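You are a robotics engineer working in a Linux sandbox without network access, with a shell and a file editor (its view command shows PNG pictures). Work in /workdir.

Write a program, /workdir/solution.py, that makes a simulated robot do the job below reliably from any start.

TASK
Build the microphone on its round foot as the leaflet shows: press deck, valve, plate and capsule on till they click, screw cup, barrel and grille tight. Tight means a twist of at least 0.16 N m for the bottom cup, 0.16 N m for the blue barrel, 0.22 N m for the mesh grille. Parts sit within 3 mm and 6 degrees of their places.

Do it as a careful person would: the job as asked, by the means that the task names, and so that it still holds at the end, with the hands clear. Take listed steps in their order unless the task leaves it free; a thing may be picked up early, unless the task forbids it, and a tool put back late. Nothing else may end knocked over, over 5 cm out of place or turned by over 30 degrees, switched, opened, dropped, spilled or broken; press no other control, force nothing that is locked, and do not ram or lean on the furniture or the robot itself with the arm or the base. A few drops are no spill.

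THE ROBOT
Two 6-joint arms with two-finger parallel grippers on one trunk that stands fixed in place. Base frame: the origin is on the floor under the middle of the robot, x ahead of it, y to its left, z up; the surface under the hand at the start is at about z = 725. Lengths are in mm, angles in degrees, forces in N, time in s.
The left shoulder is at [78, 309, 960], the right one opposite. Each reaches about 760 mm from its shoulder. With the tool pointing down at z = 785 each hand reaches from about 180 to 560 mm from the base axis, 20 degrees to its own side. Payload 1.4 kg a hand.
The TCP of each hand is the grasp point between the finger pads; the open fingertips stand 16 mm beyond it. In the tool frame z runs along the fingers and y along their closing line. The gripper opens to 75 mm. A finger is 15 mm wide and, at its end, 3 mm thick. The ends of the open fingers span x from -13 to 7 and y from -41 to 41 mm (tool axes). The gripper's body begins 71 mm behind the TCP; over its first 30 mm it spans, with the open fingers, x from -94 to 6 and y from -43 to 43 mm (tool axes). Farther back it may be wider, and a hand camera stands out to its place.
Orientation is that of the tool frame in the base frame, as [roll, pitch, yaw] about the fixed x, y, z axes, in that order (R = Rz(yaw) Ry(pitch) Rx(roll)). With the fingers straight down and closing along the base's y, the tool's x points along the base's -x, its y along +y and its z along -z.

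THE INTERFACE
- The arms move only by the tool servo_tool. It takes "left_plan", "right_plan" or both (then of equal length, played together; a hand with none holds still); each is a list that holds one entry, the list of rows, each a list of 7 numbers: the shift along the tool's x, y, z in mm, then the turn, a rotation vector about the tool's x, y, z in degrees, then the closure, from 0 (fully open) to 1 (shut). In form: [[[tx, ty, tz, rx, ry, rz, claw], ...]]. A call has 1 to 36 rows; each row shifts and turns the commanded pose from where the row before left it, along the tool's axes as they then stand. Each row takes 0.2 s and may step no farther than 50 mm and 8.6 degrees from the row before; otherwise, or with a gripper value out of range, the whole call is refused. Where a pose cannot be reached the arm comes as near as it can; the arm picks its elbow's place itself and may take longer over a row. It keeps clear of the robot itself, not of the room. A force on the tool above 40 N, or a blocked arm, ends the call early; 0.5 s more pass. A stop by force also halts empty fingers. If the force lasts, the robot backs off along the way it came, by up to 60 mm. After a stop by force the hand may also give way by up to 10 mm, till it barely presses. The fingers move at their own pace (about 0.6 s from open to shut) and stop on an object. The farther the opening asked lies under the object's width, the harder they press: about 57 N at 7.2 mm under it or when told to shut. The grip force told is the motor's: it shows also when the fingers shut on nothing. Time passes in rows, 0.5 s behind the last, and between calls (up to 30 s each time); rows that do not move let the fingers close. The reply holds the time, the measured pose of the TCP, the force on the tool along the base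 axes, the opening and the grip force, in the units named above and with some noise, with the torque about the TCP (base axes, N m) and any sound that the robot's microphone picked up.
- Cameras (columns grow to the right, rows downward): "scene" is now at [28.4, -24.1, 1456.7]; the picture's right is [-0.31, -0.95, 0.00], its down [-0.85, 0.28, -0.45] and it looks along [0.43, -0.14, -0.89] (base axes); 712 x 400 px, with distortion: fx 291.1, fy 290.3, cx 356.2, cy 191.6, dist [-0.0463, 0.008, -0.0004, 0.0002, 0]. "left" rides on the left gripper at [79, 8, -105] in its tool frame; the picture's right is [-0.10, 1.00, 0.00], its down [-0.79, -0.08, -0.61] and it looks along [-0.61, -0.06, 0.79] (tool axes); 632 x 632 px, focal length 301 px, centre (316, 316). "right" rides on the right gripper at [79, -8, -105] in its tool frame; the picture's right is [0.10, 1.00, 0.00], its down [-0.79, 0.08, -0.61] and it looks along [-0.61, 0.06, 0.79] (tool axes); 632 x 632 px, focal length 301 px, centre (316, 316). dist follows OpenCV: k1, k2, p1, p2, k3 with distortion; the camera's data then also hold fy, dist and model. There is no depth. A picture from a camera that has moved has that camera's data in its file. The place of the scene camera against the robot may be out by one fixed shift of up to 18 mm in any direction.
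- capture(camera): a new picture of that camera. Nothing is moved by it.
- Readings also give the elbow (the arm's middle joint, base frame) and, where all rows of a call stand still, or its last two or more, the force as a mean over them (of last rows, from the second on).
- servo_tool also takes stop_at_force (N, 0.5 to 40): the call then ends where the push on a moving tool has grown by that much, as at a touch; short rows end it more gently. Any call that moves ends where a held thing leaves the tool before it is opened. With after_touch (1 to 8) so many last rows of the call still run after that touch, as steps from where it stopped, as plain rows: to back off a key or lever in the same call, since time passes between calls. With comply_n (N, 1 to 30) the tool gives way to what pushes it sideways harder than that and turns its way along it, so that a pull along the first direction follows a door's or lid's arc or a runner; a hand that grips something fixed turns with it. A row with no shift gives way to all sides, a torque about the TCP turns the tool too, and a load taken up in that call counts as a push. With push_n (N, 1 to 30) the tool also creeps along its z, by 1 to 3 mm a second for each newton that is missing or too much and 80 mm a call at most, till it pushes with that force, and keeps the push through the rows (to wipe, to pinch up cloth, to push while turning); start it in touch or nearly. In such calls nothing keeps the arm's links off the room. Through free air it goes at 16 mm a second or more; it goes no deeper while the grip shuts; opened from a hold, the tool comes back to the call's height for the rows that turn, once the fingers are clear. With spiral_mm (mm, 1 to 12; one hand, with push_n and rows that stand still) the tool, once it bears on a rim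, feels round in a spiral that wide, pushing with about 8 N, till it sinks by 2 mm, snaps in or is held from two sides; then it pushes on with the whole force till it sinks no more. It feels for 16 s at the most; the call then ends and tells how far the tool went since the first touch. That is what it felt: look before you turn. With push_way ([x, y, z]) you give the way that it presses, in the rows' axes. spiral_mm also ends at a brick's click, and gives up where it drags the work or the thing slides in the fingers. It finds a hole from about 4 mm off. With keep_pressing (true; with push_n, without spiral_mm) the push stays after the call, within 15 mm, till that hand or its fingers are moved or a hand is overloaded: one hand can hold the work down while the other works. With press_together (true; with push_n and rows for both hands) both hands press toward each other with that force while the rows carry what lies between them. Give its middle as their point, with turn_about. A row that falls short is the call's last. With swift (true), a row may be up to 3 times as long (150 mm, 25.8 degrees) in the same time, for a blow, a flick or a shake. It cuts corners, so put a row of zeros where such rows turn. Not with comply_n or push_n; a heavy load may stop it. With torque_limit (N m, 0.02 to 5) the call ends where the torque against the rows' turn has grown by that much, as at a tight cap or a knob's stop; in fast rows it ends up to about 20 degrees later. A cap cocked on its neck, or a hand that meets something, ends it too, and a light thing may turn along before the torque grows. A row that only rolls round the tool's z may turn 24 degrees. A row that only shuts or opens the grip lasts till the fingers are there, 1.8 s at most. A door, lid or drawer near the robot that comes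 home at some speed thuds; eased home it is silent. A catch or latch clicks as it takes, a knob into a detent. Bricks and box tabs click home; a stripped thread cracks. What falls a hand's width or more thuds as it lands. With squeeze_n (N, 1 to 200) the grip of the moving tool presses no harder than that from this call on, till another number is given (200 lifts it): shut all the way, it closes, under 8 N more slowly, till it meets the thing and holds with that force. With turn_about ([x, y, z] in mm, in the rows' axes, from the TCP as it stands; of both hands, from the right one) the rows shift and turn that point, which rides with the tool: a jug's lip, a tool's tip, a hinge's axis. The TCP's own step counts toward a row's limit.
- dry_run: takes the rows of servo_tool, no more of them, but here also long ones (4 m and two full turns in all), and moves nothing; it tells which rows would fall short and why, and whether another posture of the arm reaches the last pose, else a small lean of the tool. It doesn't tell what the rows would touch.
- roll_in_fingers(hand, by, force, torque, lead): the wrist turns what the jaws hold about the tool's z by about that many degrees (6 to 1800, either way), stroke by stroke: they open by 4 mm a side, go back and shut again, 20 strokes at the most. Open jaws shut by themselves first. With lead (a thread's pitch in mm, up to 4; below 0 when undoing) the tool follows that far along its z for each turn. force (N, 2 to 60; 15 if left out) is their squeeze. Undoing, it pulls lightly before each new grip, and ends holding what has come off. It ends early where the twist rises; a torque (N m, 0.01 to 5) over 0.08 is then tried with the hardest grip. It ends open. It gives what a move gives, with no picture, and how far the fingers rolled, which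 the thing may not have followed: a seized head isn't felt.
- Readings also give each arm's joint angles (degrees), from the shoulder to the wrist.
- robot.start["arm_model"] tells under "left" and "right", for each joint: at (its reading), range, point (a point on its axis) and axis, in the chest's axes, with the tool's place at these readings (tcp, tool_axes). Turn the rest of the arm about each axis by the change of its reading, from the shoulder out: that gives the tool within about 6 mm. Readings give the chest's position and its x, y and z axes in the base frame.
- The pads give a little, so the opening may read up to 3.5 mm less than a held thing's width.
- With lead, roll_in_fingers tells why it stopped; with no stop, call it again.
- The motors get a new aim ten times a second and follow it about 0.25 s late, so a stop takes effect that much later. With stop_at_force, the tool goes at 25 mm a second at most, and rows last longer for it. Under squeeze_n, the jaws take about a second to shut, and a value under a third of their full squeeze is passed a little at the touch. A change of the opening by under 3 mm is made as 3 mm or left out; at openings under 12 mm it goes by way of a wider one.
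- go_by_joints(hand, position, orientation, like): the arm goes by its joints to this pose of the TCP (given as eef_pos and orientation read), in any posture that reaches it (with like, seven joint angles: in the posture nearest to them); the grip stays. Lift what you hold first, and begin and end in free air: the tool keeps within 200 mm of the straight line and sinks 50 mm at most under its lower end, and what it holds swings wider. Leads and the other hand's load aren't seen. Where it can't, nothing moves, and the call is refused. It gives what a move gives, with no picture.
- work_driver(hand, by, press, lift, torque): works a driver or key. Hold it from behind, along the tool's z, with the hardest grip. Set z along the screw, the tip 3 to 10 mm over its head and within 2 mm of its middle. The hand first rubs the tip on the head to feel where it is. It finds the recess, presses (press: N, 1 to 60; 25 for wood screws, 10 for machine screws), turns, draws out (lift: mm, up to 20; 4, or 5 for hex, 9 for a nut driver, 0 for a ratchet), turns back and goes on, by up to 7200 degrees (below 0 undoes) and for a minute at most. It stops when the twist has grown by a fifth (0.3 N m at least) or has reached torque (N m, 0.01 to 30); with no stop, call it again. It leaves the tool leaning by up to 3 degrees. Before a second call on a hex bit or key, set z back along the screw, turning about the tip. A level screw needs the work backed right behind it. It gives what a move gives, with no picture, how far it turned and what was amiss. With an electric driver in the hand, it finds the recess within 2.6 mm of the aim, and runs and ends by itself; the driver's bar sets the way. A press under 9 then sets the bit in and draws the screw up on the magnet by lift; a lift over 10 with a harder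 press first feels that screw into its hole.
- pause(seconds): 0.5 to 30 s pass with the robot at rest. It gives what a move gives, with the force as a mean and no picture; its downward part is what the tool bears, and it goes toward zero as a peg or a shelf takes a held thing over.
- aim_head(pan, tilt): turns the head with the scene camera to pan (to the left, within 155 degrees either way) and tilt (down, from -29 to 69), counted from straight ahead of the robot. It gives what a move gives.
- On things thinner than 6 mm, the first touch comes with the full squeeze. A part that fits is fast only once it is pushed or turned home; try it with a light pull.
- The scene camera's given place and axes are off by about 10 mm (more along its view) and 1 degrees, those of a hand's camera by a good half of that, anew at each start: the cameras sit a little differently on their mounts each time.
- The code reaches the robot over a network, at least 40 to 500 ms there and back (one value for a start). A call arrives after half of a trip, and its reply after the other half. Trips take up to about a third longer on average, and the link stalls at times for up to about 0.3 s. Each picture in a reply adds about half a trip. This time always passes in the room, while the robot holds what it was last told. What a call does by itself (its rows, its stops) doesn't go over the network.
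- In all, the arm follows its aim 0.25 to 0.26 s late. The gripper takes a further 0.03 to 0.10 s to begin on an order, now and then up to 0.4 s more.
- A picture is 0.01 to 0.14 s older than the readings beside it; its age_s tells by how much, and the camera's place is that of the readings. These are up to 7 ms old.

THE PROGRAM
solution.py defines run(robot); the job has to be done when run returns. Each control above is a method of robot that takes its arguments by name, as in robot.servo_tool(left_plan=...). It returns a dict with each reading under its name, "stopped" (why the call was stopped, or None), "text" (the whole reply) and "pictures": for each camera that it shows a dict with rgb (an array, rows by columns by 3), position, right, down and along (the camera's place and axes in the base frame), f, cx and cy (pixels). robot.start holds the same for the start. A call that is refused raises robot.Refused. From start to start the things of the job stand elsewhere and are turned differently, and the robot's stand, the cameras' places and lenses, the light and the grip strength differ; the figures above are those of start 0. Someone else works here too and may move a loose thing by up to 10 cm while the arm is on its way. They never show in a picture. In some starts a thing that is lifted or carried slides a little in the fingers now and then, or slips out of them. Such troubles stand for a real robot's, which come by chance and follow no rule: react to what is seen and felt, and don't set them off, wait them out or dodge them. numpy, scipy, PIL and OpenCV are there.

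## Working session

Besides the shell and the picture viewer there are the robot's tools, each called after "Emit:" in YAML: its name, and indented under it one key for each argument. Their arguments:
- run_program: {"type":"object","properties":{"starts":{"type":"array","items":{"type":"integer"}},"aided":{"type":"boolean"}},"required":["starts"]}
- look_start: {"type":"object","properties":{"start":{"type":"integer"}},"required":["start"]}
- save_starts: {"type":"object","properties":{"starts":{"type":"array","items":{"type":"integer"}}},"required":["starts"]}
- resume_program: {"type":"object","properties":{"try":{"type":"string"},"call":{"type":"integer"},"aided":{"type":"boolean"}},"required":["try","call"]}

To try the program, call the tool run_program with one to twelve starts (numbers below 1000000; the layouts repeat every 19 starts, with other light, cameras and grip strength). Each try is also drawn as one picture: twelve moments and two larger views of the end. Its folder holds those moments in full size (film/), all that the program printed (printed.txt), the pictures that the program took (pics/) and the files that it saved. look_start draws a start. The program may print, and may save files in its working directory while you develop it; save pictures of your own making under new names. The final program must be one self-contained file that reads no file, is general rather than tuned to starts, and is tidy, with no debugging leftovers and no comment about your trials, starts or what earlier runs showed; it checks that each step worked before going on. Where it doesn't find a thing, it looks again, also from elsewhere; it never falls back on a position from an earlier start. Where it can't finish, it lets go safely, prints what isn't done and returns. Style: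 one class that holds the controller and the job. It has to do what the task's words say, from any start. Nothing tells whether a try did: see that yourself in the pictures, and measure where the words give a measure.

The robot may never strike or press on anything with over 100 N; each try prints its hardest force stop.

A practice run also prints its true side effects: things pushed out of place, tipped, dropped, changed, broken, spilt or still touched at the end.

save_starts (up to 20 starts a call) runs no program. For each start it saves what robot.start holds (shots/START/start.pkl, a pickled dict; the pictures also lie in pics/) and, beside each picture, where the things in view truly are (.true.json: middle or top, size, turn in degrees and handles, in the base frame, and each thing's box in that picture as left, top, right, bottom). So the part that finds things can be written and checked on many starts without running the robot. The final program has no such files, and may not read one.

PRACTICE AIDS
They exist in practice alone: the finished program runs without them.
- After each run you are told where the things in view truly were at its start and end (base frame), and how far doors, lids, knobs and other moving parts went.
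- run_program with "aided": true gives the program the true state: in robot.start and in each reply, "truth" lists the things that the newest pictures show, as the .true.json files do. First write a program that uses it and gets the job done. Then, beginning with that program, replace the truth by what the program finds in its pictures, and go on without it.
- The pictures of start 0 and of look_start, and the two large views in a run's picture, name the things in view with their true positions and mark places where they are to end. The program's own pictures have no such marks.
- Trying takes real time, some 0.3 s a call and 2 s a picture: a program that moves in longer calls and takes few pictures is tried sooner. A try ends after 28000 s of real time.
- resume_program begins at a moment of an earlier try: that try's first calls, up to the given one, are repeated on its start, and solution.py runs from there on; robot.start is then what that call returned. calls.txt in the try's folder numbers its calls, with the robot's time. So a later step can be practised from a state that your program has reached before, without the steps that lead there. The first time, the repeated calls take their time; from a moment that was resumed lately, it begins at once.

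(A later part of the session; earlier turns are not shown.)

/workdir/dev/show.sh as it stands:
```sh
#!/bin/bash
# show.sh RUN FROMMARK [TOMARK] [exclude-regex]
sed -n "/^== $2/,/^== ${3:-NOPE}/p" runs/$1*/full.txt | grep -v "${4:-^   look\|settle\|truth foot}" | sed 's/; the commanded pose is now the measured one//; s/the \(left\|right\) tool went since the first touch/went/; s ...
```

```bash
cd /workdir; W=150 dev/show.sh 021_start59 foot NOPE '^   look\|settle\|truth foot\|twist\|stroke\|grip [lr] ([0-9]\|torque\|watch' | head -150
```

```text
== foot call 42 t 100.8
 plan cup 2.5s left rank 1 slant 30 steep 30 open 69 cost 32 -> up 320,280
 ! 62 servo_tool 156.8 {'row1': 'the force on the tool passed its limit at 40 N (the readings are from after the stop)'}
 plan cup 0.9s left rank 0 slant 0 steep 0 open 69 cost 10 fit
 truth cup [316.0, 277.0, 793.0] yaw 149.0 tilt 0 [779.0, 807.0] {} | est [313.17 279.08 792.52] tilt 0.7
== cup_held call 76 t 179.7
 rel dipped cup [-0.3 -0.5 4.54] tilt [0.21 0.24] t 198.6 F [0.3 0.9 2.8] [-0.27, 0.11, 0.04] w 46.2
 rel entered cup [-0.04 -0.18 4.39] tilt [-0.11 -0.17] t 200.5 F [ 1.8 -1.1 3.7] [-0.11, 0.08, -0.02] w 46.2
== cup_in call 89 t 200.5
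 rel pre-wiggle cup [ 0.39 -0.47 5.23] tilt [-0.09 -0.02] t 204.8 F [0.6 0.2 7. ] [-0.07, -0.02, 0.01] w 46.2
 rel wiggled cup [ 0.36 -0.49 5.17] tilt [-0.08 -0.01] t 209.1 F [-0.1 1.1 8. ] [-0.01, -0.1, -0.01] w 46.2
 truth cup [281.0, -29.0, 779.0] yaw 124.0 tilt 0 [765.0, 793.0] {} | est [280.2 -30.17 781.88] tilt 0.3
 rel lean 14 cup [1.81 2.54 3.65] tilt [-0.53 -0.69] t 338.7 F [ 0.5 -2.8 17.6] [0.11, -0.12, -0.04] w 46.2
 truth cup [281.0, -30.0, 779.0] yaw 122.0 tilt 0 [765.0, 793.0] {} | est [281.37 -30.26 779.8 ] tilt 0.7
 rel lean 14 cup [2.52 1.5 3.71] tilt [-0.78 -0.43] t 360.5 F [ 1.6 -2.6 17. ] [0.24, -0.07, -0.1] w 45.8
 rel left cup [ 0.15 0. -0.12] tilt [-0.64 -0.3 ] t 371.1
 truth cup [281.0, -30.0, 779.0] yaw 122.0 tilt 0 [765.0, 793.0] {} | est [280.79 -28.47 779.2 ] tilt 1.0
== cup_left call 176 t 371.1
== cup_done call 176 t 371.1
 plan barrel 1.3s left rank 0 slant 75 steep 6 open 69 cost 17 -> up 320,340
 plan barrel 1.3s left rank 0 slant 0 steep 0 open 69 cost 11 fit
 truth barrel [321.0, 338.0, 832.0] yaw -100.0 tilt 0 [778.0, 886.0] {} | est [316.61 341.93 832.01] tilt 0.3
== barrel_held call 203 t 424.0
 rel dipped barrel [-0.29 1.98 34.99] tilt [ 0.12 -0.96] t 451.6 F [0. 1.3 0.2] [0.02, 0.0, 0.01] w 46.2
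 rel entered barrel [-0.17 0.29 30.49] tilt [-0.05 -0.18] t 453.2 F [ 3.1 -3.9 -1.2] [0.05, 0.03, 0.0] w 46.2
== barrel_in call 223 t 453.2
 rel dipped barrel [ 0.01 -0.06 23.91] tilt [-0.1 -0.22] t 460.9 F [-0.5 0.9 0.2] [0.03, -0.02, 0.01] w 46.2
 rel entered barrel [-2.49 1.47 14.15] tilt [ 0.4 -0.41] t 462.8 F [-0.1 -1.1 0.7] [0.01, -0.01, -0.01] w 46.2
== barrel_in call 231 t 462.8
 rel pre-wiggle barrel [-1.35 1.13 10.6 ] tilt [ 0.16 -0.31] t 467.1 F [-0.3 -1.6 8.5] [-0.07, -0.08, -0.02] w 46.2
 rel wiggled barrel [-1.39 1.34 10.52] tilt [ 0.17 -0.35] t 471.4 F [-0.9 -1.4 8. ] [-0.09, -0.11, 0.0] w 46.2
 truth barrel [281.0, -29.0, 837.0] yaw 77.0 tilt 0 [783.0, 891.0] {} | est [277.62 -28. 838. ] tilt 0.5
 rel lean 14 barrel [-4.22 -0.25 4.06] tilt [0.96 0.11] t 629.8 F [ 1.9 -3.3 17.5] [0.0, -0.09, -0.02] w 45.8
 rel left barrel [ 0.41 -0.11 -0.3 ] tilt [-0.05 0.54] t 639.0
 truth barrel [281.0, -29.0, 837.0] yaw 77.0 tilt 0 [783.0, 891.0] {} | est [280.08 -27.38 837.19] tilt 0.4
== barrel_left call 312 t 639.0
== barrel_done call 312 t 639.0
 plan plate 0.8s left rank 0 slant 8 steep 8 open 61 cost 20 fit
 truth plate [466.0, 77.0, 804.0] yaw -4.0 tilt 0 [792.0, 815.0] {} | est [465.72 80.08 804.35] tilt 0.6
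== plate_held call 325 t 664.7
 rel dipped plate [-0.04 -0.4 4.49] tilt [0.62 0.13] t 682.5 F [-1. 1. 0.6] [0.0, 0.01, -0.01] w 37.3
 rel entered plate [-0.57 0.2 2.33] tilt [0.45 0.2 ] t 684.6 F [ 1.9 -5.1 1.9] [0.02, 0.06, -0.02] w 37.3
== plate_in call 339 t 684.6
 rel pre-wiggle plate [0.3 0.06 3.4 ] tilt [-0.27 0.13] t 689.0 F [ 1.4 -1.7 7. ] [0.05, 0.04, -0.02] w 37.3
 rel wiggled plate [0.23 0.08 3.33] tilt [-0.26 0.12] t 693.3 F [ 1.1 -1.9 8.7] [0.06, -0.04, -0.01] w 37.3
 rel lean 10 plate [ 1.56 -0.28 4.86] tilt [-0.55 0.2 ] t 694.1 F [-0.3 0.2 11.9] [0.06, 0.03, -0.06] w 37.3
 rel lean 14 plate [ 2.47 -0.35 5.67] tilt [-0.73 0.19] t 695.0 F [ 0.7 -1.5 16.7] [0.06, 0.02, 0.03] w 37.3
 rel lean 18 plate [ 3.36 -0.42 6.62] tilt [-0.9 0.18] t 695.9 F [-0.6 -0.1 19.5] [0.05, 0.0, -0.05] w 37.3
 rel lean 22 plate [ 4.2 -0.77 7.35] tilt [-1.05 0.26] t 696.7 F [ 0. -0.1 23.6] [0.1, 0.01, -0.05] w 37.3
 rel lean 26 plate [ 3.85 -0.42 4.9 ] tilt [-0.71 0.11] t 697.6 F [-2.3 1.7 26.7] [0.0, -0.06, 0.0] w 37.3
 rel lean 30 plate [ 3.84 -0.5 4.13] tilt [-0.64 0.12] t 698.5 F [-0.3 0.7 29.3] [0.03, -0.02, -0.07] w 37.3
 ! 349 servo_tool 699.3 {'left hand out of reach, approached as far as the arm can': 'row 1 (row 1: the arm would meet the other arm; short by 8.0 mm 
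 rel lean 34 plate [ 4.78 -0.86 5.39] tilt [-0.89 0.21] t 699.3 F [-1.7 -0.2 31.2] [0.04, -0.01, -0.04] w 37.3
 ! 351 servo_tool 701.3 {'row1': 'the force on the tool passed its limit at 40 N (the readings are from after the stop)'}
 rel left plate [-1.8 0.99 -6.86] tilt [ 3.21 -1.68] t 703.2
 truth plate [281.0, -29.0, 898.0] yaw -26.0 tilt 0 [886.0, 909.0] {} | est [279.66 -25.87 890.35] tilt 3.4
== plate_left call 354 t 703.2
Trouble: the plate isn't home.
TROUBLE 354 RuntimeError("the plate isn't home") confirm:1716 < confirm:2025 < mount:1743 < persist:1879
== trouble354 call 354 t 703.2
 rel pre-wiggle plate [-0.7 -1.12 -7.71] tilt [0.33 0.22] t 729.0 F [1.6 2.7 8.8] [0.09, 0.09, -0.02] w 39.7
 rel wiggled plate [-0.67 -1.39 -7.89] tilt [0.33 0.26] t 733.3 F [-0.6 1.4 7.2] [0.08, 0.07, -0.04] w 39.7
 rel lean 10 plate [-0.41 -2. -8.89] tilt [0.25 0.54] t 734.2 F [-0.5 1.2 13.3] [-0.02, 0.15, -0.06] w 39.7
 rel lean 14 plate [-0.64 -2.22 -9.85] tilt [0.32 0.61] t 735.0 F [ 0.2 3.3 18.5] [-0.03, 0.15, -0.04] w 39.7
 rel lean 18 plate [ -0.75 -2.94 -10.72] tilt [0.36 0.8 ] t 735.9 F [ 0. 1.4 21.3] [-0.03, 0.11, -0.01] w 39.7
 rel lean 22 plate [ -0.5 -5. -12.86] tilt [0.3 1.32] t 736.8 F [ 1.4 3.1 25.3] [-0.03, 0.07, 0.01] w 39.7
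 rel lean 26 plate [ -0.1 -5.96 -18.44] tilt [0.29 1.57] t 737.7 F [ 0.6 1.9 24.9] [0.01, -0.08, 0.02] w 40.1
 rel lean 30 plate [ 0.08 -7.04 -23.86] tilt [0.21 2.4 ] t 738.6 F [-1.1 1.8 27.8] [0.01, -0.13, 0.05] w 39.8
 rel lean 34 plate [ 0.24 -8.09 -28.04] tilt [0.15 2.96] t 739.5 F [-0.6 1.6 28.6] [0.05, -0.17, 0.03] w 39.8
 rel left plate [ -0.02 -0.67 -14.72] tilt [-2.02 -0.13] t 744.0
 truth plate [281.0, -29.0, 898.0] yaw -26.0 tilt 0 [886.0, 909.0] {} | est [279.31 -27.38 882.51] tilt 2.3
== plate_left call 381 t 744.0
Trouble: the plate isn't home.
TROUBLE 381 RuntimeError("the plate isn't home") confirm:1716 < confirm:2025 < mount:1743 < persist:1879
== trouble381 call 381 t 744.0
 rel pre-wiggle plate [ -0.9 -1.74 -15.23] tilt [-0.13 0.24] t 766.8 F [-0.2 -0.6 6.2] [0.08, -0.09, -0.04] w 39.8
 rel wiggled plate [ -0.91 -1.84 -15.36] tilt [-0.12 0.26] t 771.1 F [0.1 0.8 8. ] [0.04, -0.05, 0.06] w 39.8
 rel lean 10 plate [ -1.11 -2.5 -16.79] tilt [-0.03 0.53] t 772.0 F [-0.4 0.2 13.2] [0.04, -0.05, 0.0] w 39.8
 rel lean 14 plate [ -0.97 -3.25 -17.84] tilt [-0.07 0.77] t 772.9 F [ 0.8 1.8 17.2] [0.01, -0.03, -0.04] w 39.8
 rel lean 18 plate [ -0.95 -3.72 -18.7 ] tilt [-0.06 0.93] t 773.8 F [ 0.9 1.4 20.7] [-0.11, 0.02, 0.01] w 39.8
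 rel lean 22 plate [ -0.86 -5.71 -20.63] tilt [-0.08 1.3 ] t 774.7 F [ 0.3 1. 23.3] [-0.14, -0.03, 0.1] w 39.8
 rel lean 26 plate [ -0.77 -7.09 -24.04] tilt [-0.02 1.75] t 775.7 F [-0.6 0.4 26.7] [-0.13, -0.05, 0.14] w 40.0
 rel lean 30 plate [ -0.86 -8.32 -27.17] tilt [0.04 2.34] t 776.5 F [ 0.9 1.9 29.9] [-0.08, -0.04, 0.11] w 39.8
 rel lean 34 plate [ -0.82 -9.29 -28.97] tilt [0.05 2.74] t 777.4 F [ 1. 3.3 32.3] [-0.2, 0.08, 0.16] w 39.8
 rel left plate [ 0.08 -1.38 -14.41] tilt [ 2.18 -0.8 ] t 782.0
 truth plate [281.0, -29.0, 898.0] yaw -26.0 tilt 0 [886.0, 909.0] {} | est [279.38 -28.67 882.82] tilt 2.1
== plate_left call 407 t 782.0
Trouble: the plate isn't home.
TROUBLE 407 RuntimeError("the plate isn't home") confirm:1716 < confirm:2025 < mount:1743 < persist:1879
== trouble407 call 407 t 782.0
> SKIP plate KeyError('too many troubles')
 plan ring 0.8s right rank 1 slant 8 steep 8 open 72 cost 27 fit
 truth ring [551.0, -224.0, 801.0] yaw 20.0 tilt 0 [797.0, 806.0] {} | est [ 552.57 -222.57 803.82] tilt 0.8
== ring_held call 421 t 805.1
 SLIDE ring [ 7.7 -8.57 -1.53] [-0.24 -0.32 0.03]
 SLIDE ring [-6.86 7.81 0.13] [ 0.37 0.39 -0.04]
 rel dipped ring [-0.36 0.26 25.78] tilt [ 0.38 -0.49] t 830.5 F [0.3 0. 0.4] [0.02, 0.03, -0.01] w 48.7
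 rel entered ring [-0.98 1.23 20.3 ] tilt [ 0.07 -0.23] t 832.6 F [2.3 2.9 2.2] [0.01, 0.06, 0.03] w 48.7
== ring_in call 440 t 832.6
 rel pre-wiggle ring [-0.55 1.03 -0.92] tilt [ 0.12 -0.15] t 837.8 F [1.5 1.4 5.5] [-0.03, 0.11, -0.02] w 48.7
 rel wiggled ring [-0.81 0.83 -1.31] tilt [ 0.23 -0.15] t 842.1 F [-0.8 0.3 6.1] [0.0, 0.11, -0.01] w 48.7
 rel left ring [-0.8 0.84 0.18] tilt [ 0.23 -0.13] t 846.0
 truth ring [281.0, -30.0, 878.0] yaw 74.0 tilt 0 [873.0, 882.0] {} | est [279.43 -28.43 878.52] tilt 0.5
== ring_left call 448 t 846.0
== ring_done call 448 t 846.0
 plan grille 2.2s right rank 1 slant -52 steep 40 open 69 cost 53 -> up 260,-320
 plan grille 0.7s right rank 0 slant 0 steep 0 open 69 cost 10 fit
 truth grille [262.0, -322.0, 821.0] yaw 67.0 tilt 1 [787.0, 854.0] {} | est [ 262.37 -323.13 823.79] tilt 1.1
== grille_held call 485 t 918.7
 rel dipped grille [ 2.23 0.78 15.23] tilt [-1.11 -0.67] t 955.6 F [-0.9 -0.6 -1.4] [0.03, 0.0, -0.01] w 45.7
 rel dipped grille [ 2.48 0.83 15.83] tilt [-1.36 -0.35] t 969.8 F [-0.3 -1. 0.6] [-0.03, 0.05, -0.03] w 45.7
 rel dipped grille [ 2.01 1.08 14.15] tilt [-1.56 -0.49] t 982.4 F [-0.7 -1.7 -0.3] [0.03, 0.03, -0.04] w 45.7
 rel entered grille [ 2.04 0.94 10.33] tilt [-0.61 -0.07] t 984.3 F [1.4 3.8 0. ] [0.0, 0.07, 0.08] w 45.7
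== grille_in call 529 t 984.3
 rel pre-wiggle grille [0.41 0.67 4.25] tilt [-0.28 -0.33] t 989.0 F [-0.7 -0.1 5.9] [0.0, 0.08, -0.02] w 45.7
 rel wiggled grille [0.8 0.79 3.94] tilt [-0.41 -0.38] t 993.3 F [0.3 0.6 6.3] [0.1, 0.09, -0.05] w 45.7
 truth grille [282.0, -29.0, 915.0] yaw -63.0 tilt 0 [882.0, 948.0] {} | est [281.12 -29.83 914.7 ] tilt 1.6
 rel lean 14 grille [ 1.26 1.02 -3.94] tilt [-0.38 -0.29] t 1140.2 F [ 0.4 0.9 15.4] [-0.32, 0.32, -0.02] w 45.8
 rel left grille [ 0.41 -0.19 -0.13] tilt [-1.25 1.26] t 1154.5
 truth grille [281.0, -30.0, 915.0] yaw -65.0 tilt 0 [882.0, 948.0] {} | est [280.04 -29.15 915.82] tilt 1.1
== grille_left call 612 t 1154.5
== grille_done call 612 t 1154.5
 plan windscreen 0.6s right rank 0 slant 8 steep 8 open 75 cost 14 fit
Trouble: the windscreen isn't between the fingers.
TROUBLE 622 RuntimeError("the windscreen isn't between the fingers") lose:1432 < pinch:1454 < take:1461 < fetch:1845
== trouble622 call 622 t 1179.0
 found wind27
 plan windscreen 0.7s right rank 0 slant 8 steep 8 open 75 cost 14 fit
Trouble: the windscreen isn't between the fingers.
TROUBLE 638 RuntimeError("the windscreen isn't between the fingers") lose:1432 < pinch:1454 < take:1461 < fetch:1845
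== trouble638 call 638 t 1205.7
 found wind27
 plan windscreen 0.7s right rank 0 slant 8 steep 8 open 75 cost 14 fit
Trouble: the windscreen isn't between the fingers.
TROUBLE 654 RuntimeError("the windscreen isn't between the fingers") lose:1432 < pinch:1454 < take:1461 < fetch:1845
== trouble654 call 654 t 1234.1
> SKIP windscreen KeyError('too many troubles')
> missing ['plate', 'capsule', 'windscreen']
> last mark ['trouble654'] 1240.7 MB 539 cpu 199
```

```bash
cd /workdir; for s in 58 64 67 68 70 71 72 73 74; do echo "--- $s"; grep -h "rel lean\|heard\|rel wiggled" runs/021_start$s/full.txt | grep -v "cup\|barrel\|grille\|card\|transformer\|ring" | sed 's/tilt \[[^]]*\]//; s/  */ /g; s/servo_tool//' | cut -c1-130 | awk '/heard/{print prev2; print prev; print; getline; print; next}{prev2=prev; prev=$0}' | head -40; done; grep -h "grip [lr] (0" runs/021_start59/full.txt | tail -5
```

```text
--- 58
 rel lean 14 deck [-0.35 -0.21 0. ] t 905.6 F [ 1.3 1.4 16.8] [0.0, -0.01, -0.01] w 37.8
 rel lean 18 deck [-0.29 0.01 -0.65] t 906.4 F [ 1.2 0.7 21. ] [0.03, 0.05, -0.01] w 37.8
 ! 619  907.3 {'heard': 'snap'}
 rel lean 22 deck [-0.26 -0.64 -1.75] t 907.3 F [ 2.6 1.7 25.6] [-0.1, 0.07, -0.06] w 37.8
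 rel lean 9 valve [-3.1 -2.67 1.97] t 973.4 F [-0.2 -2.9 9.8] [-0.12, 0.03, 0.02] w 16.5
 rel wiggled valve [-3.55 -2.51 1.16] t 977.6 F [-1.2 -3.2 10.7] [-0.1, 0.11, 0.04] w 16.5
 ! 660  981.4 {'heard': 'snap'}
 rel wiggled valve [-2.78 2.05 0.3 ] t 987.2 F [-1. -3.1 7.4] [-0.06, 0.01, 0.05] w 16.5
 rel lean 10 plate [ 1.48 -0.84 0.01] t 1665.9 F [ 2.2 1.7 13.7] [-0.04, 0.04, -0.02] w 37.0
 rel lean 14 plate [ 1.35 -0.79 -0.42] t 1667.0 F [ 1.6 1.9 17.9] [0.0, 0.03, -0.02] w 37.0
 ! 1086  1668.0 {'heard': 'snap'}
 rel lean 18 plate [ 1.03 -0.61 -1.82] t 1668.0 F [ 1.1 1.3 21.9] [0.01, 0.11, -0.01] w 37.0
 rel lean 10 capsule [-0.19 0.16 0.19] t 1745.5 F [-0.2 -0.8 12.2] [-0.01, 0.06, 0.01] w 28.5
 rel lean 14 capsule [-0.19 0.44 -0.1 ] t 1746.3 F [ 1.4 0.1 15.3] [0.03, -0.01, 0.05] w 28.5
 ! 1138  1747.2 {'heard': 'snap'}
 rel lean 18 capsule [-0.18 0.67 -0.88] t 1747.2 F [ 0.4 1.2 21.4] [-0.03, 0.01, -0.05] w 28.5
--- 64
 rel lean 14 deck [-0.15 -0.01 1.73] t 1039.5 F [-0.5 -1.3 16.8] [0.09, -0.05, -0.02] w 37.8
 rel lean 18 deck [-0.71 -0.31 2.16] t 1040.4 F [-0.8 -1.8 20.8] [0.17, -0.07, 0.0] w 37.8
 ! 703  1041.3 {'heard': 'snap'}
 rel lean 22 deck [-1.11 -0.52 1.67] t 1041.3 F [-2.7 -1.7 24.3] [0.13, -0.28, 0.04] w 37.8
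 rel lean 14 plate [-1.65 0.26 1.01] t 1605.6 F [ 0.5 -0.9 15.2] [0.17, 0.12, -0.01] w 37.0
 rel lean 18 plate [-1.98 0.45 0.72] t 1606.5 F [-0.3 -0.3 19.3] [0.1, 0.12, 0.0] w 37.0
 ! 1032  1607.3 {'heard': 'snap'}
 rel lean 22 plate [-2.57 0.79 -1.01] t 1607.3 F [ 0.3 -1.9 23.1] [0.23, 0.04, 0.01] w 37.0
 rel lean 10 capsule [-0.2 0.68 2.4 ] t 1706.1 F [-1.4 -2.9 11.8] [0.07, -0.08, 0.03] w 28.5
 rel lean 14 capsule [-0.32 0.72 2.44] t 1707.0 F [-0.8 -2.9 15.1] [0.07, -0.15, 0.0] w 28.5
 ! 1089  1707.9 {'heard': 'snap'}
 rel lean 18 capsule [-0.75 0.76 1.54] t 1707.9 F [-1.1 -2.7 20.3] [0.14, -0.17, 0.02] w 28.5
--- 67
 rel lean 14 deck [-0.08 0.99 1.05] t 1459.4 F [ 2. -2.2 15. ] [0.11, 0.04, -0.01] w 37.4
 rel lean 18 deck [-0.24 0.88 0.64] t 1460.5 F [-0.1 0.5 18.7] [0.09, 0.04, 0.03] w 37.4
 ! 951  1461.5 {'heard': 'snap'}
 rel lean 22 deck [ 0.2 0.86 -0.77] t 1461.5 F [ 0.9 -1.2 24.9] [0.11, 0.08, 0.04] w 37.4
--- 68
 rel lean 14 deck [-1.57 -0.24 -1.22] t 572.8 F [-0.9 1.2 16.1] [0.1, 0.03, 0.0] w 37.8
 rel lean 18 deck [-1.51 -0.19 -1.74] t 574.0 F [ 0.2 0.1 20.1] [0.03, 0.05, 0.0] w 37.8
 ! 259  575.1 {'heard': 'snap'}
 rel lean 22 deck [-1.25 -0.12 -3.58] t 575.1 F [-0.3 -1.1 23. ] [0.18, 0.0, 0.02] w 37.8
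 rel wiggled valve [ 0.37 -0.26 2.76] t 1098.8 F [ 0.1 0.5 11.3] [0.07, -0.04, 0.03] w 16.5
 rel wiggled valve [1.3 0.91 2.33] t 1109.5 F [-0.2 -0.6 6.6] [0.01, -0.1, -0.01] w 16.5
 ! 523  1114.5 {'heard': 'thud'}
 ! 523  1114.5 {'heard': 'thud'}
--- 70
--- 71
 rel lean 14 deck [-0.35 0.77 -0.25] t 927.8 F [ 0.8 -1.9 17.7] [0.09, -0.01, -0.02] w 37.4
 rel lean 18 deck [-0.08 0.67 -0.56] t 928.7 F [-0.8 -1.7 20.4] [0.13, 0.01, 0.0] w 37.4
 ! 660  929.5 {'heard': 'snap'}
 rel lean 22 deck [-0.16 0.67 -2.05] t 929.5 F [-0.6 -4.5 24.5] [0.46, -0.21, -0.05] w 37.4
 rel wiggled valve [-0.81 -0.78 4.19] t 1305.2 F [-2.4 -1.4 5.7] [-0.06, 0.04, 0.04] w 16.8
 rel lean 10 valve [-0.49 0.91 3.06] t 1333.2 F [ 0.9 0.5 11. ] [-0.01, 0.04, 0.02] w 16.8
 ! 925  1334.0 {'heard': 'snap'}
 rel lean 14 valve [-0.59 1.25 -0.63] t 1334.0 F [-0.7 1.3 15.8] [0.02, -0.04, 0.0] w 16.8
 rel lean 14 plate [0.02 2.84 0.43] t 1737.1 F [-0.6 -1.1 15.9] [0.03, -0.01, 0.01] w 37.1
 rel lean 18 plate [-0.01 3.58 -0.17] t 1738.0 F [ 0.2 1.5 20.2] [-0.03, -0.01, -0.06] w 37.1
 ! 1151  1738.8 {'heard': 'snap'}
 rel lean 22 plate [ 0.02 3.48 -1.22] t 1738.8 F [-1.1 -1.2 24. ] [0.15, -0.12, 0.0] w 37.1
--- 72
 rel lean 10 deck [-1.78 1.45 0.31] t 1181.5 F [ 0.3 -1.2 16.9] [0.02, -0.04, 0.03] w 37.4
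 rel lean 14 deck [-2.34 1.69 -0.22] t 1182.5 F [ 0.8 -0.7 19.4] [-0.08, -0.05, 0.03] w 37.4
 ! 720  1183.7 {'heard': 'snap'}
 rel lean 18 deck [-2.4 2.01 -0.94] t 1183.7 F [-0.1 -1.6 23.8] [0.07, -0.18, 0.03] w 37.4
--- 73
--- 74
 rel lean 14 deck [-0.91 0.7 -1.5 ] t 479.7 F [ 1.5 -2.7 16.6] [0.14, 0.12, 0.03] w 37.7
 rel lean 18 deck [-1.03 0.9 -2.69] t 480.7 F [ 1.3 -3.3 20. ] [0.17, 0.09, -0.01] w 37.7
 ! 255  481.6 {'heard': 'snap'}
 rel lean 22 deck [-1.85 2.12 -5.26] t 481.6 F [ 1.5 -2.3 23.5] [0.28, 0.18, -0.03] w 37.7
 rel lean 14 deck [-0.91 0.7 -1.5 ] t 479.7 F [ 1.5 -2.7 16.6] [0.14, 0.12, 0.03] w 37.7
 rel lean 18 deck [-1.03 0.9 -2.69] t 480.7 F [ 1.3 -3.3 20. ] [0.17, 0.09, -0.01] w 37.7
 ! 296  547.3 {'heard': 'thud'}
 ! 296  547.3 {'heard': 'thud'}
   grip r (0,) 45.8 51.0 t 1125.8
   grip r (0,) 45.8 51.1 t 1138.9
   grip r (0, 15) 49.0 9.3 t 1175.9
   grip r (0, 15) 50.9 4.3 t 1202.6
   grip r (0, 15) 42.5 8.5 t 1230.9
```

```bash
cd /workdir; for s in 64 68 72 74 67 71; do echo "--- $s"; W=140 dev/show.sh 021_start$s deck_done NOPE '^   look\|settle\|truth foot\|twist\|stroke\|grip [lr] ([1-9]\|torque\|watch\|^Trouble\|^== ' | awk '/plan card/{exit}{print}' | head -42; done
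```

```text
--- 64
TROUBLE 708 RuntimeError('no hand can take the valve') laying:1376 < staging:1353 < plan:1335 < plan:2044
TROUBLE 708 RuntimeError('no hand can take the valve') laying:1376 < staging:1353 < plan:1335 < plan:2044
TROUBLE 708 RuntimeError('no hand can take the valve') laying:1376 < staging:1353 < plan:1335 < plan:2044
> SKIP valve KeyError('too many troubles')
--- 68
 plan valve 15.2s left rank 1 slant 90 steep 1 open 40 cost 24 -> LIE 311,159
 pins 1.83 False
 pins 3.55 False
 grip l (0, 40) 16.7 33.4 t 619.4
 pins 4.19 False
 plan valve 0.7s left rank 2 slant 68 steep 23 open 40 cost 30 fit
 pins 5.12 False
 pins 6.29 False
 grip l (0, 40) 16.7 33.5 t 660.7
 truth valve [302.0, 145.0, 789.0] yaw 149.0 tilt 90 [778.0, 800.0] {} | est [301.89 140.55 789. ] tilt 88.8
 rel dipped valve [-0.09 -0.68 6.14] tilt [-0.1 0.48] t 690.2 F [-1.3 1.4 5.5] [0.12, 0.07, 0.05] w 16.7
 rel pre-wiggle valve [-0.74 -2.27 5.32] tilt [0.13 1.34] t 694.2 F [ 0.7 -1.8 6.2] [-0.02, 0.02, 0.02] w 16.7
 rel wiggled valve [-0.73 -2.27 5.19] tilt [-0.04 1.58] t 698.8 F [ 0.8 -1. 3.8] [-0.09, 0.04, 0.02] w 16.7
 rel lean 9 valve [-0.64 -3.11 5.23] tilt [-0.02 1.87] t 700.3 F [ 0.8 -3.2 9.8] [-0.12, 0.07, -0.04] w 16.7
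 rel pre-wiggle valve [-0.64 -3.11 5.23] tilt [-0.02 1.87] t 700.3 F [ 0.8 -3.2 9.8] [-0.12, 0.07, -0.04] w 16.7
 rel wiggled valve [-0.72 -2.7 3.74] tilt [-0.13 1.86] t 704.9 F [ 0.1 -1.6 7.8] [-0.18, -0.01, -0.02] w 16.7
 rel dipped valve [ 0.35 -1.24 6.22] tilt [ 0.39 -0.11] t 733.2 F [-0.3 2. 5.2] [0.08, 0.06, 0.03] w 16.7
 rel pre-wiggle valve [-0.68 -2.07 5.29] tilt [-0.3 1.42] t 737.2 F [ 0.5 -0.3 6.9] [-0.05, 0.04, 0.01] w 16.7
 rel wiggled valve [-0.76 -1.99 5.33] tilt [-0.3 1.45] t 741.8 F [ 0.4 -0.9 5.2] [0.0, 0.04, -0.02] w 16.7
 rel lean 9 valve [-0.64 -2.49 5. ] tilt [-0.28 1.69] t 743.4 F [ 0.7 -1.8 9.7] [-0.09, 0.01, -0.01] w 16.7
 rel pre-wiggle valve [-0.64 -2.49 5. ] tilt [-0.28 1.69] t 743.4 F [ 0.7 -1.8 9.7] [-0.09, 0.01, -0.01] w 16.7
 rel wiggled valve [-0.77 -2.28 4.08] tilt [-0.28 1.69] t 747.9 F [ 1.5 -2.8 7.8] [-0.12, 0.02, -0.06] w 16.7
 SLIDE foot [ 0.05 -0.73 -0.27] [-0.09 -0.14 -0. ]
 rel dipped valve [-0.34 -0.84 7.25] tilt [0.42 0.07] t 776.6 F [-1.7 0.6 2.7] [-0.03, -0.02, 0.01] w 16.7
 rel pre-wiggle valve [-0.87 -2.06 5.44] tilt [-0.05 1.33] t 780.4 F [ 0.9 -0.8 6.7] [-0.02, 0.02, -0.03] w 16.7
 rel wiggled valve [-1.08 -2.19 5.35] tilt [-0.03 1.43] t 784.9 F [ 0. -0.1 6.1] [-0.07, 0.0, -0.07] w 16.7
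 rel lean 9 valve [-1.17 -2.65 5.38] tilt [-0. 1.61] t 786.6 F [ 2.1 -2.8 8.3] [-0.14, 0.02, -0.03] w 16.7
 rel pre-wiggle valve [-1.17 -2.65 5.38] tilt [-0. 1.61] t 786.6 F [ 2.1 -2.8 8.3] [-0.14, 0.02, -0.03] w 16.7
 rel wiggled valve [-1.39 -2.26 3.55] tilt [0.07 1.45] t 791.1 F [ 1.7 -2.3 8.5] [-0.14, -0.03, 0.01] w 16.7
 rel dipped valve [ 1.65 -0.33 5.51] tilt [-0.1 -0.71] t 817.6 F [-1.2 0.8 2.5] [-0.02, 0.02, -0.02] w 16.7
 rel pre-wiggle valve [-0.9 -1.01 5.55] tilt [-0.37 1.03] t 821.5 F [ 1.3 -1.4 3.9] [-0.09, -0.03, -0.01] w 16.7
 rel wiggled valve [-1.06 -0.9 5.38] tilt [-0.36 1.03] t 826.1 F [ 0.9 -1. 4.3] [-0.1, 0.0, 0.0] w 16.7
 rel lean 9 valve [-0.63 -1.84 5.68] tilt [-0.32 1.23] t 827.8 F [ 1.4 -2.9 7.3] [-0.17, -0.03, -0.04] w 16.7
 rel pre-wiggle valve [-0.63 -1.84 5.68] tilt [-0.32 1.23] t 827.8 F [ 1.4 -2.9 7.3] [-0.17, -0.03, -0.04] w 16.7
 rel wiggled valve [-0.98 -1.06 4.43] tilt [-0.35 1.06] t 832.3 F [ 0.1 -3.7 8.6] [-0.18, 0.01, 0.0] w 16.7
 rel dipped valve [-1.49 0.93 6.3 ] tilt [ 0.22 -0.25] t 860.3 F [-1.4 2.1 3. ] [0.02, 0.0, 0.04] w 16.7
 rel pre-wiggle valve [-0.53 -0.89 5.56] tilt [-0.15 1.31] t 864.3 F [ 0.1 -1. 4.2] [-0.12, -0.01, -0.01] w 16.7
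 rel wiggled valve [-0.73 -0.73 5.44] tilt [-0.11 1.34] t 868.8 F [-0.8 -1.8 4.5] [-0.09, -0.03, 0.04] w 16.7
 rel lean 9 valve [ 0.02 -1.58 5.04] tilt [-0.06 1.4 ] t 870.4 F [ 0.8 -2. 9.3] [-0.13, 0.02, -0.04] w 16.7
 rel pre-wiggle valve [ 0.02 -1.58 5.04] tilt [-0.06 1.4 ] t 870.4 F [ 0.8 -2. 9.3] [-0.13, 0.02, -0.04] w 16.7
 rel wiggled valve [-0.68 -1.12 3.78] tilt [0.01 1.31] t 874.9 F [ 0.6 -4. 7.6] [-0.15, -0.02, 0.05] w 16.7
 rel dipped valve [0.45 1.36 5.5 ] tilt [ 0.29 -0.74] t 895.2 F [-0.8 1. 2.6] [0.06, 0.02, -0.02] w 16.7
--- 72
 plan valve 12.9s left rank 1 slant 112 steep 24 open 40 cost 30 -> LIE 289,81
 pins 0.50 True
 plan valve 0.4s left rank 1 slant -52 steep 38 open 40 cost 32 fit
 pins 0.88 False
 pins 1.28 False
 grip l (0, 40) 16.7 33.0 t 1240.3
 truth valve [559.0, 79.0, 799.0] yaw 72.0 tilt 90 [788.0, 810.0] {} | est [563.11 82.08 800.1 ] tilt 92.3
 SLIDE foot [ 0.99 0.05 -1.31] [-0.16 -0.22 -0. ]
 rel dipped valve [1.26 0.53 6.42] tilt [-0.38 -0.6 ] t 1263.9 F [-2.1 1.8 3.9] [0.07, -0.05, -0.03] w 16.7
 rel pre-wiggle valve [2.09 1.56 5.17] tilt [-0.64 -1.78] t 1267.2 F [-0.4 0.3 6.1] [-0.01, -0.06, 0.0] w 16.7
 rel wiggled valve [2.18 1.85 4.64] tilt [-0.5 -2.26] t 1271.7 F [-0.9 1.1 6.7] [-0.05, -0.06, 0.01] w 16.7
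 rel lean 9 valve [2.15 1.77 2.84] tilt [-0.59 -2.79] t 1272.9 F [ 0.2 1. 10.9] [-0.04, 0.03, -0.01] w 16.7
 rel pre-wiggle valve [2.15 1.77 2.84] tilt [-0.59 -2.79] t 1272.9 F [ 0.2 1. 10.9] [-0.04, 0.03, -0.01] w 16.7
 rel wiggled valve [2.17 1.74 2.46] tilt [-0.19 -3.17] t 1277.4 F [ 0.1 -0.1 11.8] [-0.08, 0.04, 0.02] w 16.7
 rel entered valve [-0.46 -0.38 2.73] tilt [ 0.5 -2.93] t 1277.4 F [ 0.1 -0.1 11.8] [-0.08, 0.04, 0.02] w 16.7
 rel pre-wiggle valve [-0.88 -2.1 2.5 ] tilt [ 1.45 -0.33] t 1283.0 F [0.3 1. 8.5] [0.02, -0.01, 0.04] w 16.7
 rel wiggled valve [-0.35 -0.14 2.66] tilt [ 1.75 -1.34] t 1287.5 F [-1.5 0.8 7.1] [-0.03, -0.04, -0.05] w 16.7
TROUBLE 768 RuntimeError("the valve isn't to be seen in its fit") lose:1432 < release:1699 < release:2040 < mount:1737
 found valv17 E460
TROUBLE 777 RuntimeError('no hand can take the valve') laying:1376 < staging:1353 < plan:1335 < plan:2044
TROUBLE 777 RuntimeError('no hand can take the valve') laying:1376 < staging:1353 < plan:1335 < plan:2044
> SKIP valve KeyError('too many troubles')
--- 74
TROUBLE 260 RuntimeError('no hand can take the valve') laying:1376 < staging:1353 < plan:1335 < plan:2044
TROUBLE 260 RuntimeError('no hand can take the valve') laying:1376 < staging:1353 < plan:1335 < plan:2044
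TROUBLE 260 RuntimeError('no hand can take the valve') laying:1376 < staging:1353 < plan:1335 < plan:2044
> SKIP valve KeyError('too many troubles')
--- 67
 plan valve 10.6s left rank 2 slant 75 steep 17 open 27 cost 47 -> LIE 258,280
 reconsider valve True was 0.42 rival [0.28 0.51] shift [-0.43 -0.65 0.98] turn 173
 pins 1.01 False
 plan valve 9.9s left rank 2 slant -90 steep 5 open 40 cost 42 -> LIE 260,362
 pins 1.24 False
 pins 1.47 False
 grip l (0, 40) 16.8 34.8 t 1515.0
 pins 1.73 False
 plan valve 0.5s left rank 1 slant 68 steep 23 open 40 cost 24 fit
 pins 3.33 False
 pins 4.55 False
 grip l (0, 40) 16.7 36.1 t 1568.7
 truth valve [264.0, 341.0, 788.0] yaw 178.0 tilt 90 [776.0, 801.0] {} | est [263.91 340.2 788.43] tilt 88.4
 rel dipped valve [ 0.33 -1.43 6.73] tilt [-0.46 0.47] t 1591.7 F [-0.1 1.3 2.2] [0.06, 0.0, 0.01] w 16.7
 rel pre-wiggle valve [-1.38 -3.4 5.9 ] tilt [-0.05 1.44] t 1595.1 F [1.6 0.9 5.8] [-0.02, 0.04, -0.03] w 16.7
 rel wiggled valve [-1.28 -3.14 5.76] tilt [-0.31 1.64] t 1599.6 F [1.5 0.8 5. ] [0.0, -0.01, 0.02] w 16.7
 rel lean 9 valve [ 0.14 -4.03 5.91] tilt [-0.84 2.16] t 1601.0 F [1.9 0.3 8.6] [-0.11, -0.06, -0.04] w 16.7
 rel pre-wiggle valve [ 0.14 -4.03 5.91] tilt [-0.84 2.16] t 1601.0 F [1.9 0.3 8.6] [-0.11, -0.06, -0.04] w 16.7
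 rel wiggled valve [ 0.66 -3.72 4.99] tilt [-0.9 2.08] t 1605.5 F [ 0.6 -0.8 10.1] [-0.06, -0.03, 0.02] w 16.7
 SLIDE foot [ 0.82 -2.61 1.56] [-0.38 -0.03 0. ]
 rel entered valve [ 0.06 -0.92 3.18] tilt [-0.9 2.04] t 1605.5 F [ 0.6 -0.8 10.1] [-0.06, -0.03, 0.02] w 16.7
 rel pre-wiggle valve [-0.25 0.73 1.21] tilt [ 0.26 -0.15] t 1611.2 F [ 0.4 -0.6 4.9] [-0.02, 0.01, -0.04] w 16.7
 rel wiggled valve [-0.21 0.28 1.91] tilt [-0.05 0.2 ] t 1615.6 F [-0.5 1.9 7.7] [0.07, 0.01, 0.02] w 16.7
 SLIDE foot [-2.38 1.77 0.54] [ 0.11 -0.46 0. ]
 rel left valve [-0.1 0.62 -2.94] tilt [1.08 0.79] t 1620.3
 truth valve [394.0, -99.0, 734.0] yaw 0.0 tilt 91 [721.0, 746.0] {} | est [266.99 -0. 828.95] tilt 1.8
 grip r (0, 40) 0.0 0.0 t 1641.8
TROUBLE 1030 RuntimeError("the valve isn't between the fingers") lose:1432 < pinch:1454 < retake:1708 < mount:1738
 SLIDE foot [-2.69 -1.53 0.87] [-0.1 0.4 -0. ]
 found valv20
 plan valve 12.2s right rank 2 slant -98 steep 2 open 40 cost 28 -> LIE 260,-362
 pins 4.91 False
 pins 5.47 False
 grip r (0, 40) 16.7 34.7 t 1696.3
 pins 5.65 False
 plan valve 0.5s right rank 2 slant 68 steep 23 open 40 cost 26 fit
 pins 5.52 False
 pins 5.61 False
 grip r (0, 40) 16.5 37.5 t 1742.6
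 truth valve [255.0, -335.0, 789.0] yaw -178.0 tilt 90 [777.0, 801.0] {} | est [ 258.07 -336.39 789.35] tilt 87.7
> last mark ['trouble1030'] 1750.3 MB 539 cpu 216
--- 71
 plan valve 8.6s left rank 2 slant 105 steep 16 open 40 cost 33 -> LIE 260,322
 pins 0.21 True
 plan valve 0.2s left rank 1 slant -68 steep 22 open 40 cost 30 fit
 pins 0.27 False
 pins 0.61 False
 grip l (0, 40) 16.8 35.2 t 963.9
 truth valve [545.0, 81.0, 799.0] yaw 49.0 tilt 90 [788.0, 810.0] {} | est [544.82 77.8 801.73] tilt 89.3
 rel dipped valve [0.72 0.33 6.93] tilt [-2.19 -0.8 ] t 993.2 F [-3.9 1.1 3.4] [0.06, -0.01, -0.01] w 16.8
 rel pre-wiggle valve [1.65 0.13 3.58] tilt [-2.46 -1.56] t 996.5 F [-2.1 -0.2 6.9] [0.01, -0.02, -0.02] w 16.8
 rel wiggled valve [ 1.93 -0.13 2.89] tilt [-2.89 -1.87] t 1000.7 F [-1.9 -0.4 6.6] [-0.07, 0.02, -0.02] w 16.8
 SLIDE valve [-1.71 0.03 1.74] [-1.65 -1.02 -4.17]
 rel dipped valve [2.22 0.43 5.68] tilt [-1.47 -0.79] t 1015.8 F [-3.1 1.9 3.5] [0.07, 0.0, 0.0] w 16.8
 rel dipped valve [0.62 0.07 5.82] tilt [-0.94 -1. ] t 1029.1 F [-3.6 2. 3.7] [0.11, -0.01, 0.02] w 16.8
 rel pre-wiggle valve [2.16 0.07 2.98] tilt [-1.93 -2.11] t 1032.3 F [-1.9 0.7 6.1] [-0.04, -0.01, -0.02] w 16.8
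 rel wiggled valve [2.17 0.22 2.72] tilt [-2.03 -2.3 ] t 1036.5 F [-1.1 -0.1 6.6] [-0.03, 0.0, 0.0] w 16.8
 rel dipped valve [0.45 0.21 7.16] tilt [-1.29 -0.73] t 1057.4 F [-3.3 1.6 4.9] [0.09, 0.0, 0.02] w 16.8
 rel dipped valve [1.02 0.83 6.87] tilt [-0.57 -0.78] t 1073.1 F [-3. 0.6 4. ] [0.07, -0.03, 0.0] w 16.8
 rel pre-wiggle valve [1.15 0.19 3.18] tilt [-1.62 -1.58] t 1076.0 F [-0.6 -0.6 6.1] [0.02, -0.02, -0.01] w 16.8
 rel wiggled valve [ 1.36 -0.08 2.74] tilt [-2.24 -2.05] t 1080.3 F [-1.1 -1.5 6.1] [-0.01, -0.03, -0.01] w 16.8
 rel dipped valve [-0.03 -0.72 7.07] tilt [-0.61 -1.08] t 1101.3 F [-3.2 -0.5 2.9] [0.03, 0.03, 0.02] w 16.8
 rel pre-wiggle valve [ 1.56 -0.1 3.97] tilt [-1.9 -1.77] t 1104.6 F [-0.9 -0.2 6.1] [-0.04, -0.03, 0.02] w 16.8
 rel wiggled valve [ 1.46 -0.31 3.4 ] tilt [-2.32 -2.16] t 1108.8 F [-2.2 -0.6 6.5] [-0.03, -0.01, 0.04] w 16.8
 SLIDE valve [-2.2 0.21 1.76] [ 0.02 -0.4 0.06]
 rel dipped valve [-1.34 0.94 4.36] tilt [-1.11 -0.36] t 1125.9 F [-3.4 0.7 3.5] [0.08, -0.1, 0.01] w 16.8
 rel pre-wiggle valve [1.37 0.45 2.47] tilt [-1.58 -1.52] t 1128.8 F [-3.4 -0.3 6.3] [0.0, 0.0, 0.01] w 16.8
 rel wiggled valve [1.23 0.49 2.37] tilt [-1.71 -1.71] t 1133.0 F [-0.5 -0.8 6.2] [-0.03, 0.03, 0.01] w 16.8
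 SLIDE valve [-2.26 0.57 1.56] [-0.58 -1.6 -1.44]
TROUBLE 804 RuntimeError("the valve doesn't go in") enter:1604 < enter:2013 < mount:1731 < persist:1879
 pins 0.73 False
 plan valve 0.2s left rank 1 slant -68 steep 22 open 40 cost 30 fit
 pins 0.75 False
 pins 1.20 False
 grip l (0, 40) 16.8 35.4 t 1177.0
 truth valve [541.0, 78.0, 797.0] yaw 49.0 tilt 90 [786.0, 808.0] {} | est [540.36 73.25 801.81] tilt 90.0
 rel dipped valve [0.86 0.32 6.29] tilt [-0.84 -1.1 ] t 1208.7 F [-3.5 2. 3.8] [0.06, -0.06, 0.02] w 16.8
 rel pre-wiggle valve [2.09 0.1 3.5 ] tilt [-2.16 -1.71] t 1211.7 F [-2.8 -0.1 6.9] [-0.04, -0.01, 0.03] w 16.8
 rel wiggled valve [1.88 0.28 3.1 ] tilt [-2.44 -2. ] t 1216.2 F [0. 0. 5.7] [0.01, 0.02, 0.0] w 16.8
 SLIDE valve [-1.76 -0.4 1.2 ] [-1.77 -2.35 -4.44]
 rel dipped valve [0.85 0.16 6.88] tilt [-0.94 -0.36] t 1237.1 F [-3.9 0.1 4.7] [0.09, -0.02, 0.01] w 16.8
 rel pre-wiggle valve [ 2.21 -0.39 3.46] tilt [-2.2 -2.16] t 1240.2 F [-2.1 -2. 6.2] [-0.03, -0.03, 0.0] w 16.8
 rel wiggled valve [ 1.81 -0.46 3.46] tilt [-2.44 -2.17] t 1244.5 F [-1.3 -1.3 5.1] [-0.03, 0.1, 0.02] w 16.8
 rel dipped valve [0.89 0.14 6.23] tilt [-1.05 -0.48] t 1257.7 F [-3.8 0. 3.1] [0.04, -0.02, -0.01] w 16.8
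```

```bash
cd /workdir; W=200 dev/show.sh 021_start68 valve_held trouble 'settle\|truth foot\|watch' | head -40; grep -n "truth valve" runs/021_start58/full.txt runs/021_start71/full.txt | tail -5 | cut -c1-200
```

```text
== valve_held call 298 t 663.1
 look 301 l left 0.46/7/0.0! foot 0.76/2/1.3 cup 0.60/1/0.2 deck 0.51/3/0.4 valve 0.49/1/0.3
 look 302 r right 0.87/0/0.0 plate 0.74/1/0.6 foot 0.65/8/1.1 cup 0.54/2/0.3 deck 0.47/8/0.6 valve 0.45/3/0.6
 look 304 l left 0.46/9/0.0! foot 0.64/1/0.2 cup 0.53/1/0.2 deck 0.49/5/0.2 valve 0.49/1/0.1
 look 305 r right 0.87/0/0.0 plate 0.73/3/0.2 foot 0.68/3/0.1 cup 0.54/2/0.1 deck 0.48/7/0.2 valve 0.48/4/0.2
 rel dipped valve [-0.09 -0.68 6.14] tilt [-0.1 0.48] t 690.2 F [-1.3 1.4 5.5] [0.12, 0.07, 0.05] w 16.7
 rel pre-wiggle valve [-0.74 -2.27 5.32] tilt [0.13 1.34] t 694.2 F [ 0.7 -1.8 6.2] [-0.02, 0.02, 0.02] w 16.7
 rel wiggled valve [-0.73 -2.27 5.19] tilt [-0.04 1.58] t 698.8 F [ 0.8 -1. 3.8] [-0.09, 0.04, 0.02] w 16.7
 rel lean 9 valve [-0.64 -3.11 5.23] tilt [-0.02 1.87] t 700.3 F [ 0.8 -3.2 9.8] [-0.12, 0.07, -0.04] w 16.7
 rel pre-wiggle valve [-0.64 -3.11 5.23] tilt [-0.02 1.87] t 700.3 F [ 0.8 -3.2 9.8] [-0.12, 0.07, -0.04] w 16.7
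 rel wiggled valve [-0.72 -2.7 3.74] tilt [-0.13 1.86] t 704.9 F [ 0.1 -1.6 7.8] [-0.18, -0.01, -0.02] w 16.7
 look 317 l left 0.55/10/0.0! foot 0.72/7/1.1 cup 0.50/6/0.2 deck 0.48/5/0.1 valve 0.48/2/1.1
 look 318 r right 0.87/0/0.0 plate 0.74/1/0.1 foot 0.68/2/0.1 cup 0.55/2/0.1 deck 0.49/7/0.2 valve 0.45/4/0.4
 look 321 l left 0.58/12/0.0! foot 0.60/8/0.6 cup 0.53/6/0.4 deck 0.48/7/0.3 valve 0.46/2/0.4
 look 322 r right 0.87/0/0.0 plate 0.71/1/0.1 foot 0.68/1/0.0 cup 0.54/2/0.0 deck 0.50/4/0.1 valve 0.46/3/0.2
 look 324 l left 0.49/6/0.0! foot 0.66/1/0.2 cup 0.53/2/0.2 deck 0.48/4/0.2 valve 0.45/3/0.2
 look 325 r right 0.87/0/0.0 plate 0.71/1/0.1 foot 0.67/1/0.0 cup 0.55/2/0.1 deck 0.49/5/0.1 valve 0.44/8/0.4
 rel dipped valve [ 0.35 -1.24 6.22] tilt [ 0.39 -0.11] t 733.2 F [-0.3 2. 5.2] [0.08, 0.06, 0.03] w 16.7
 rel pre-wiggle valve [-0.68 -2.07 5.29] tilt [-0.3 1.42] t 737.2 F [ 0.5 -0.3 6.9] [-0.05, 0.04, 0.01] w 16.7
 rel wiggled valve [-0.76 -1.99 5.33] tilt [-0.3 1.45] t 741.8 F [ 0.4 -0.9 5.2] [0.0, 0.04, -0.02] w 16.7
 rel lean 9 valve [-0.64 -2.49 5. ] tilt [-0.28 1.69] t 743.4 F [ 0.7 -1.8 9.7] [-0.09, 0.01, -0.01] w 16.7
 rel pre-wiggle valve [-0.64 -2.49 5. ] tilt [-0.28 1.69] t 743.4 F [ 0.7 -1.8 9.7] [-0.09, 0.01, -0.01] w 16.7
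 rel wiggled valve [-0.77 -2.28 4.08] tilt [-0.28 1.69] t 747.9 F [ 1.5 -2.8 7.8] [-0.12, 0.02, -0.06] w 16.7
 look 340 l left 0.60/12/0.0 foot 0.72/6/1.0 cup 0.51/8/0.2 deck 0.55/2/0.1 valve 0.47/1/0.7
 look 341 r right 0.88/0/0.0 plate 0.75/7/0.4 foot 0.68/3/0.1 cup 0.54/2/0.1 deck 0.50/4/0.1 valve 0.42/6/0.8
 SLIDE foot [ 0.05 -0.73 -0.27] [-0.09 -0.14 -0. ]
 look 344 l left 0.58/10/0.0! foot 0.57/2/0.2 foot 0.58/2/0.9 cup 0.55/5/1.0 deck 0.49/7/0.6 valve 0.46/2/0.2
 look 345 r right 0.87/0/0.0 plate 0.74/1/0.1 foot 0.68/4/0.7 cup 0.54/1/0.1 deck 0.49/3/0.1 valve 0.43/1/0.2
 look 347 l left 0.52/8/0.0! foot 0.71/2/0.3 cup 0.53/1/0.1 deck 0.50/5/0.1 valve 0.46/2/0.2
 look 348 r right 0.88/0/0.0 plate 0.75/1/0.0 foot 0.67/2/0.1 cup 0.54/1/0.0 deck 0.50/2/0.1 valve 0.46/6/0.3
 rel dipped valve [-0.34 -0.84 7.25] tilt [0.42 0.07] t 776.6 F [-1.7 0.6 2.7] [-0.03, -0.02, 0.01] w 16.7
 rel pre-wiggle valve [-0.87 -2.06 5.44] tilt [-0.05 1.33] t 780.4 F [ 0.9 -0.8 6.7] [-0.02, 0.02, -0.03] w 16.7
 rel wiggled valve [-1.08 -2.19 5.35] tilt [-0.03 1.43] t 784.9 F [ 0. -0.1 6.1] [-0.07, 0.0, -0.07] w 16.7
 rel lean 9 valve [-1.17 -2.65 5.38] tilt [-0. 1.61] t 786.6 F [ 2.1 -2.8 8.3] [-0.14, 0.02, -0.03] w 16.7
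 rel pre-wiggle valve [-1.17 -2.65 5.38] tilt [-0. 1.61] t 786.6 F [ 2.1 -2.8 8.3] [-0.14, 0.02, -0.03] w 16.7
 rel wiggled valve [-1.39 -2.26 3.55] tilt [0.07 1.45] t 791.1 F [ 1.7 -2.3 8.5] [-0.14, -0.03, 0.01] w 16.7
 look 363 l left 0.55/9/0.0! foot 0.71/11/1.3 cup 0.51/9/0.2 deck 0.54/2/0.1 valve 0.48/2/0.9
 look 364 r right 0.88/0/0.0 plate 0.77/4/0.3 foot 0.69/2/0.1 cup 0.53/1/0.0 deck 0.49/3/0.1 valve 0.47/5/0.8
 look 367 l left 0.56/13/0.0! foot 0.67/7/0.9 cup 0.55/1/0.1 deck 0.50/4/0.2 valve 0.46/1/0.2
 look 368 r right 0.87/0/0.0 plate 0.76/2/0.1 foot 0.68/2/0.0 cup 0.52/1/0.0 deck 0.50/1/0.0 valve 0.43/2/0.2
runs/021_start58/full.txt:578:   truth valve [277.0, -33.0, 831.0] yaw 78.0 tilt 2 [809.0, 853.0] {} | est [276.72 -36.32 831.43] tilt 2.1
runs/021_start71/full.txt:606:   truth valve [545.0, 81.0, 799.0] yaw 49.0 tilt 90 [788.0, 810.0] {} | est [544.82  77.8  801.73] tilt 89.3
runs/021_start71/full.txt:693:   truth valve [541.0, 78.0, 797.0] yaw 49.0 tilt 90 [786.0, 808.0] {} | est [540.36  73.25 801.81] tilt 90.0
runs/021_start71/full.txt:748:   truth valve [263.0, -34.0, 835.0] yaw 68.0 tilt 1 [814.0, 857.0] {} | est [261.31 -39.35 835.54] tilt 1.6
runs/021_start71/full.txt:762:   truth valve [262.0, -34.0, 831.0] yaw 68.0 tilt 0 [810.0, 852.0] {} | est [261.44 -40.05 830.86] tilt 0.8
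```

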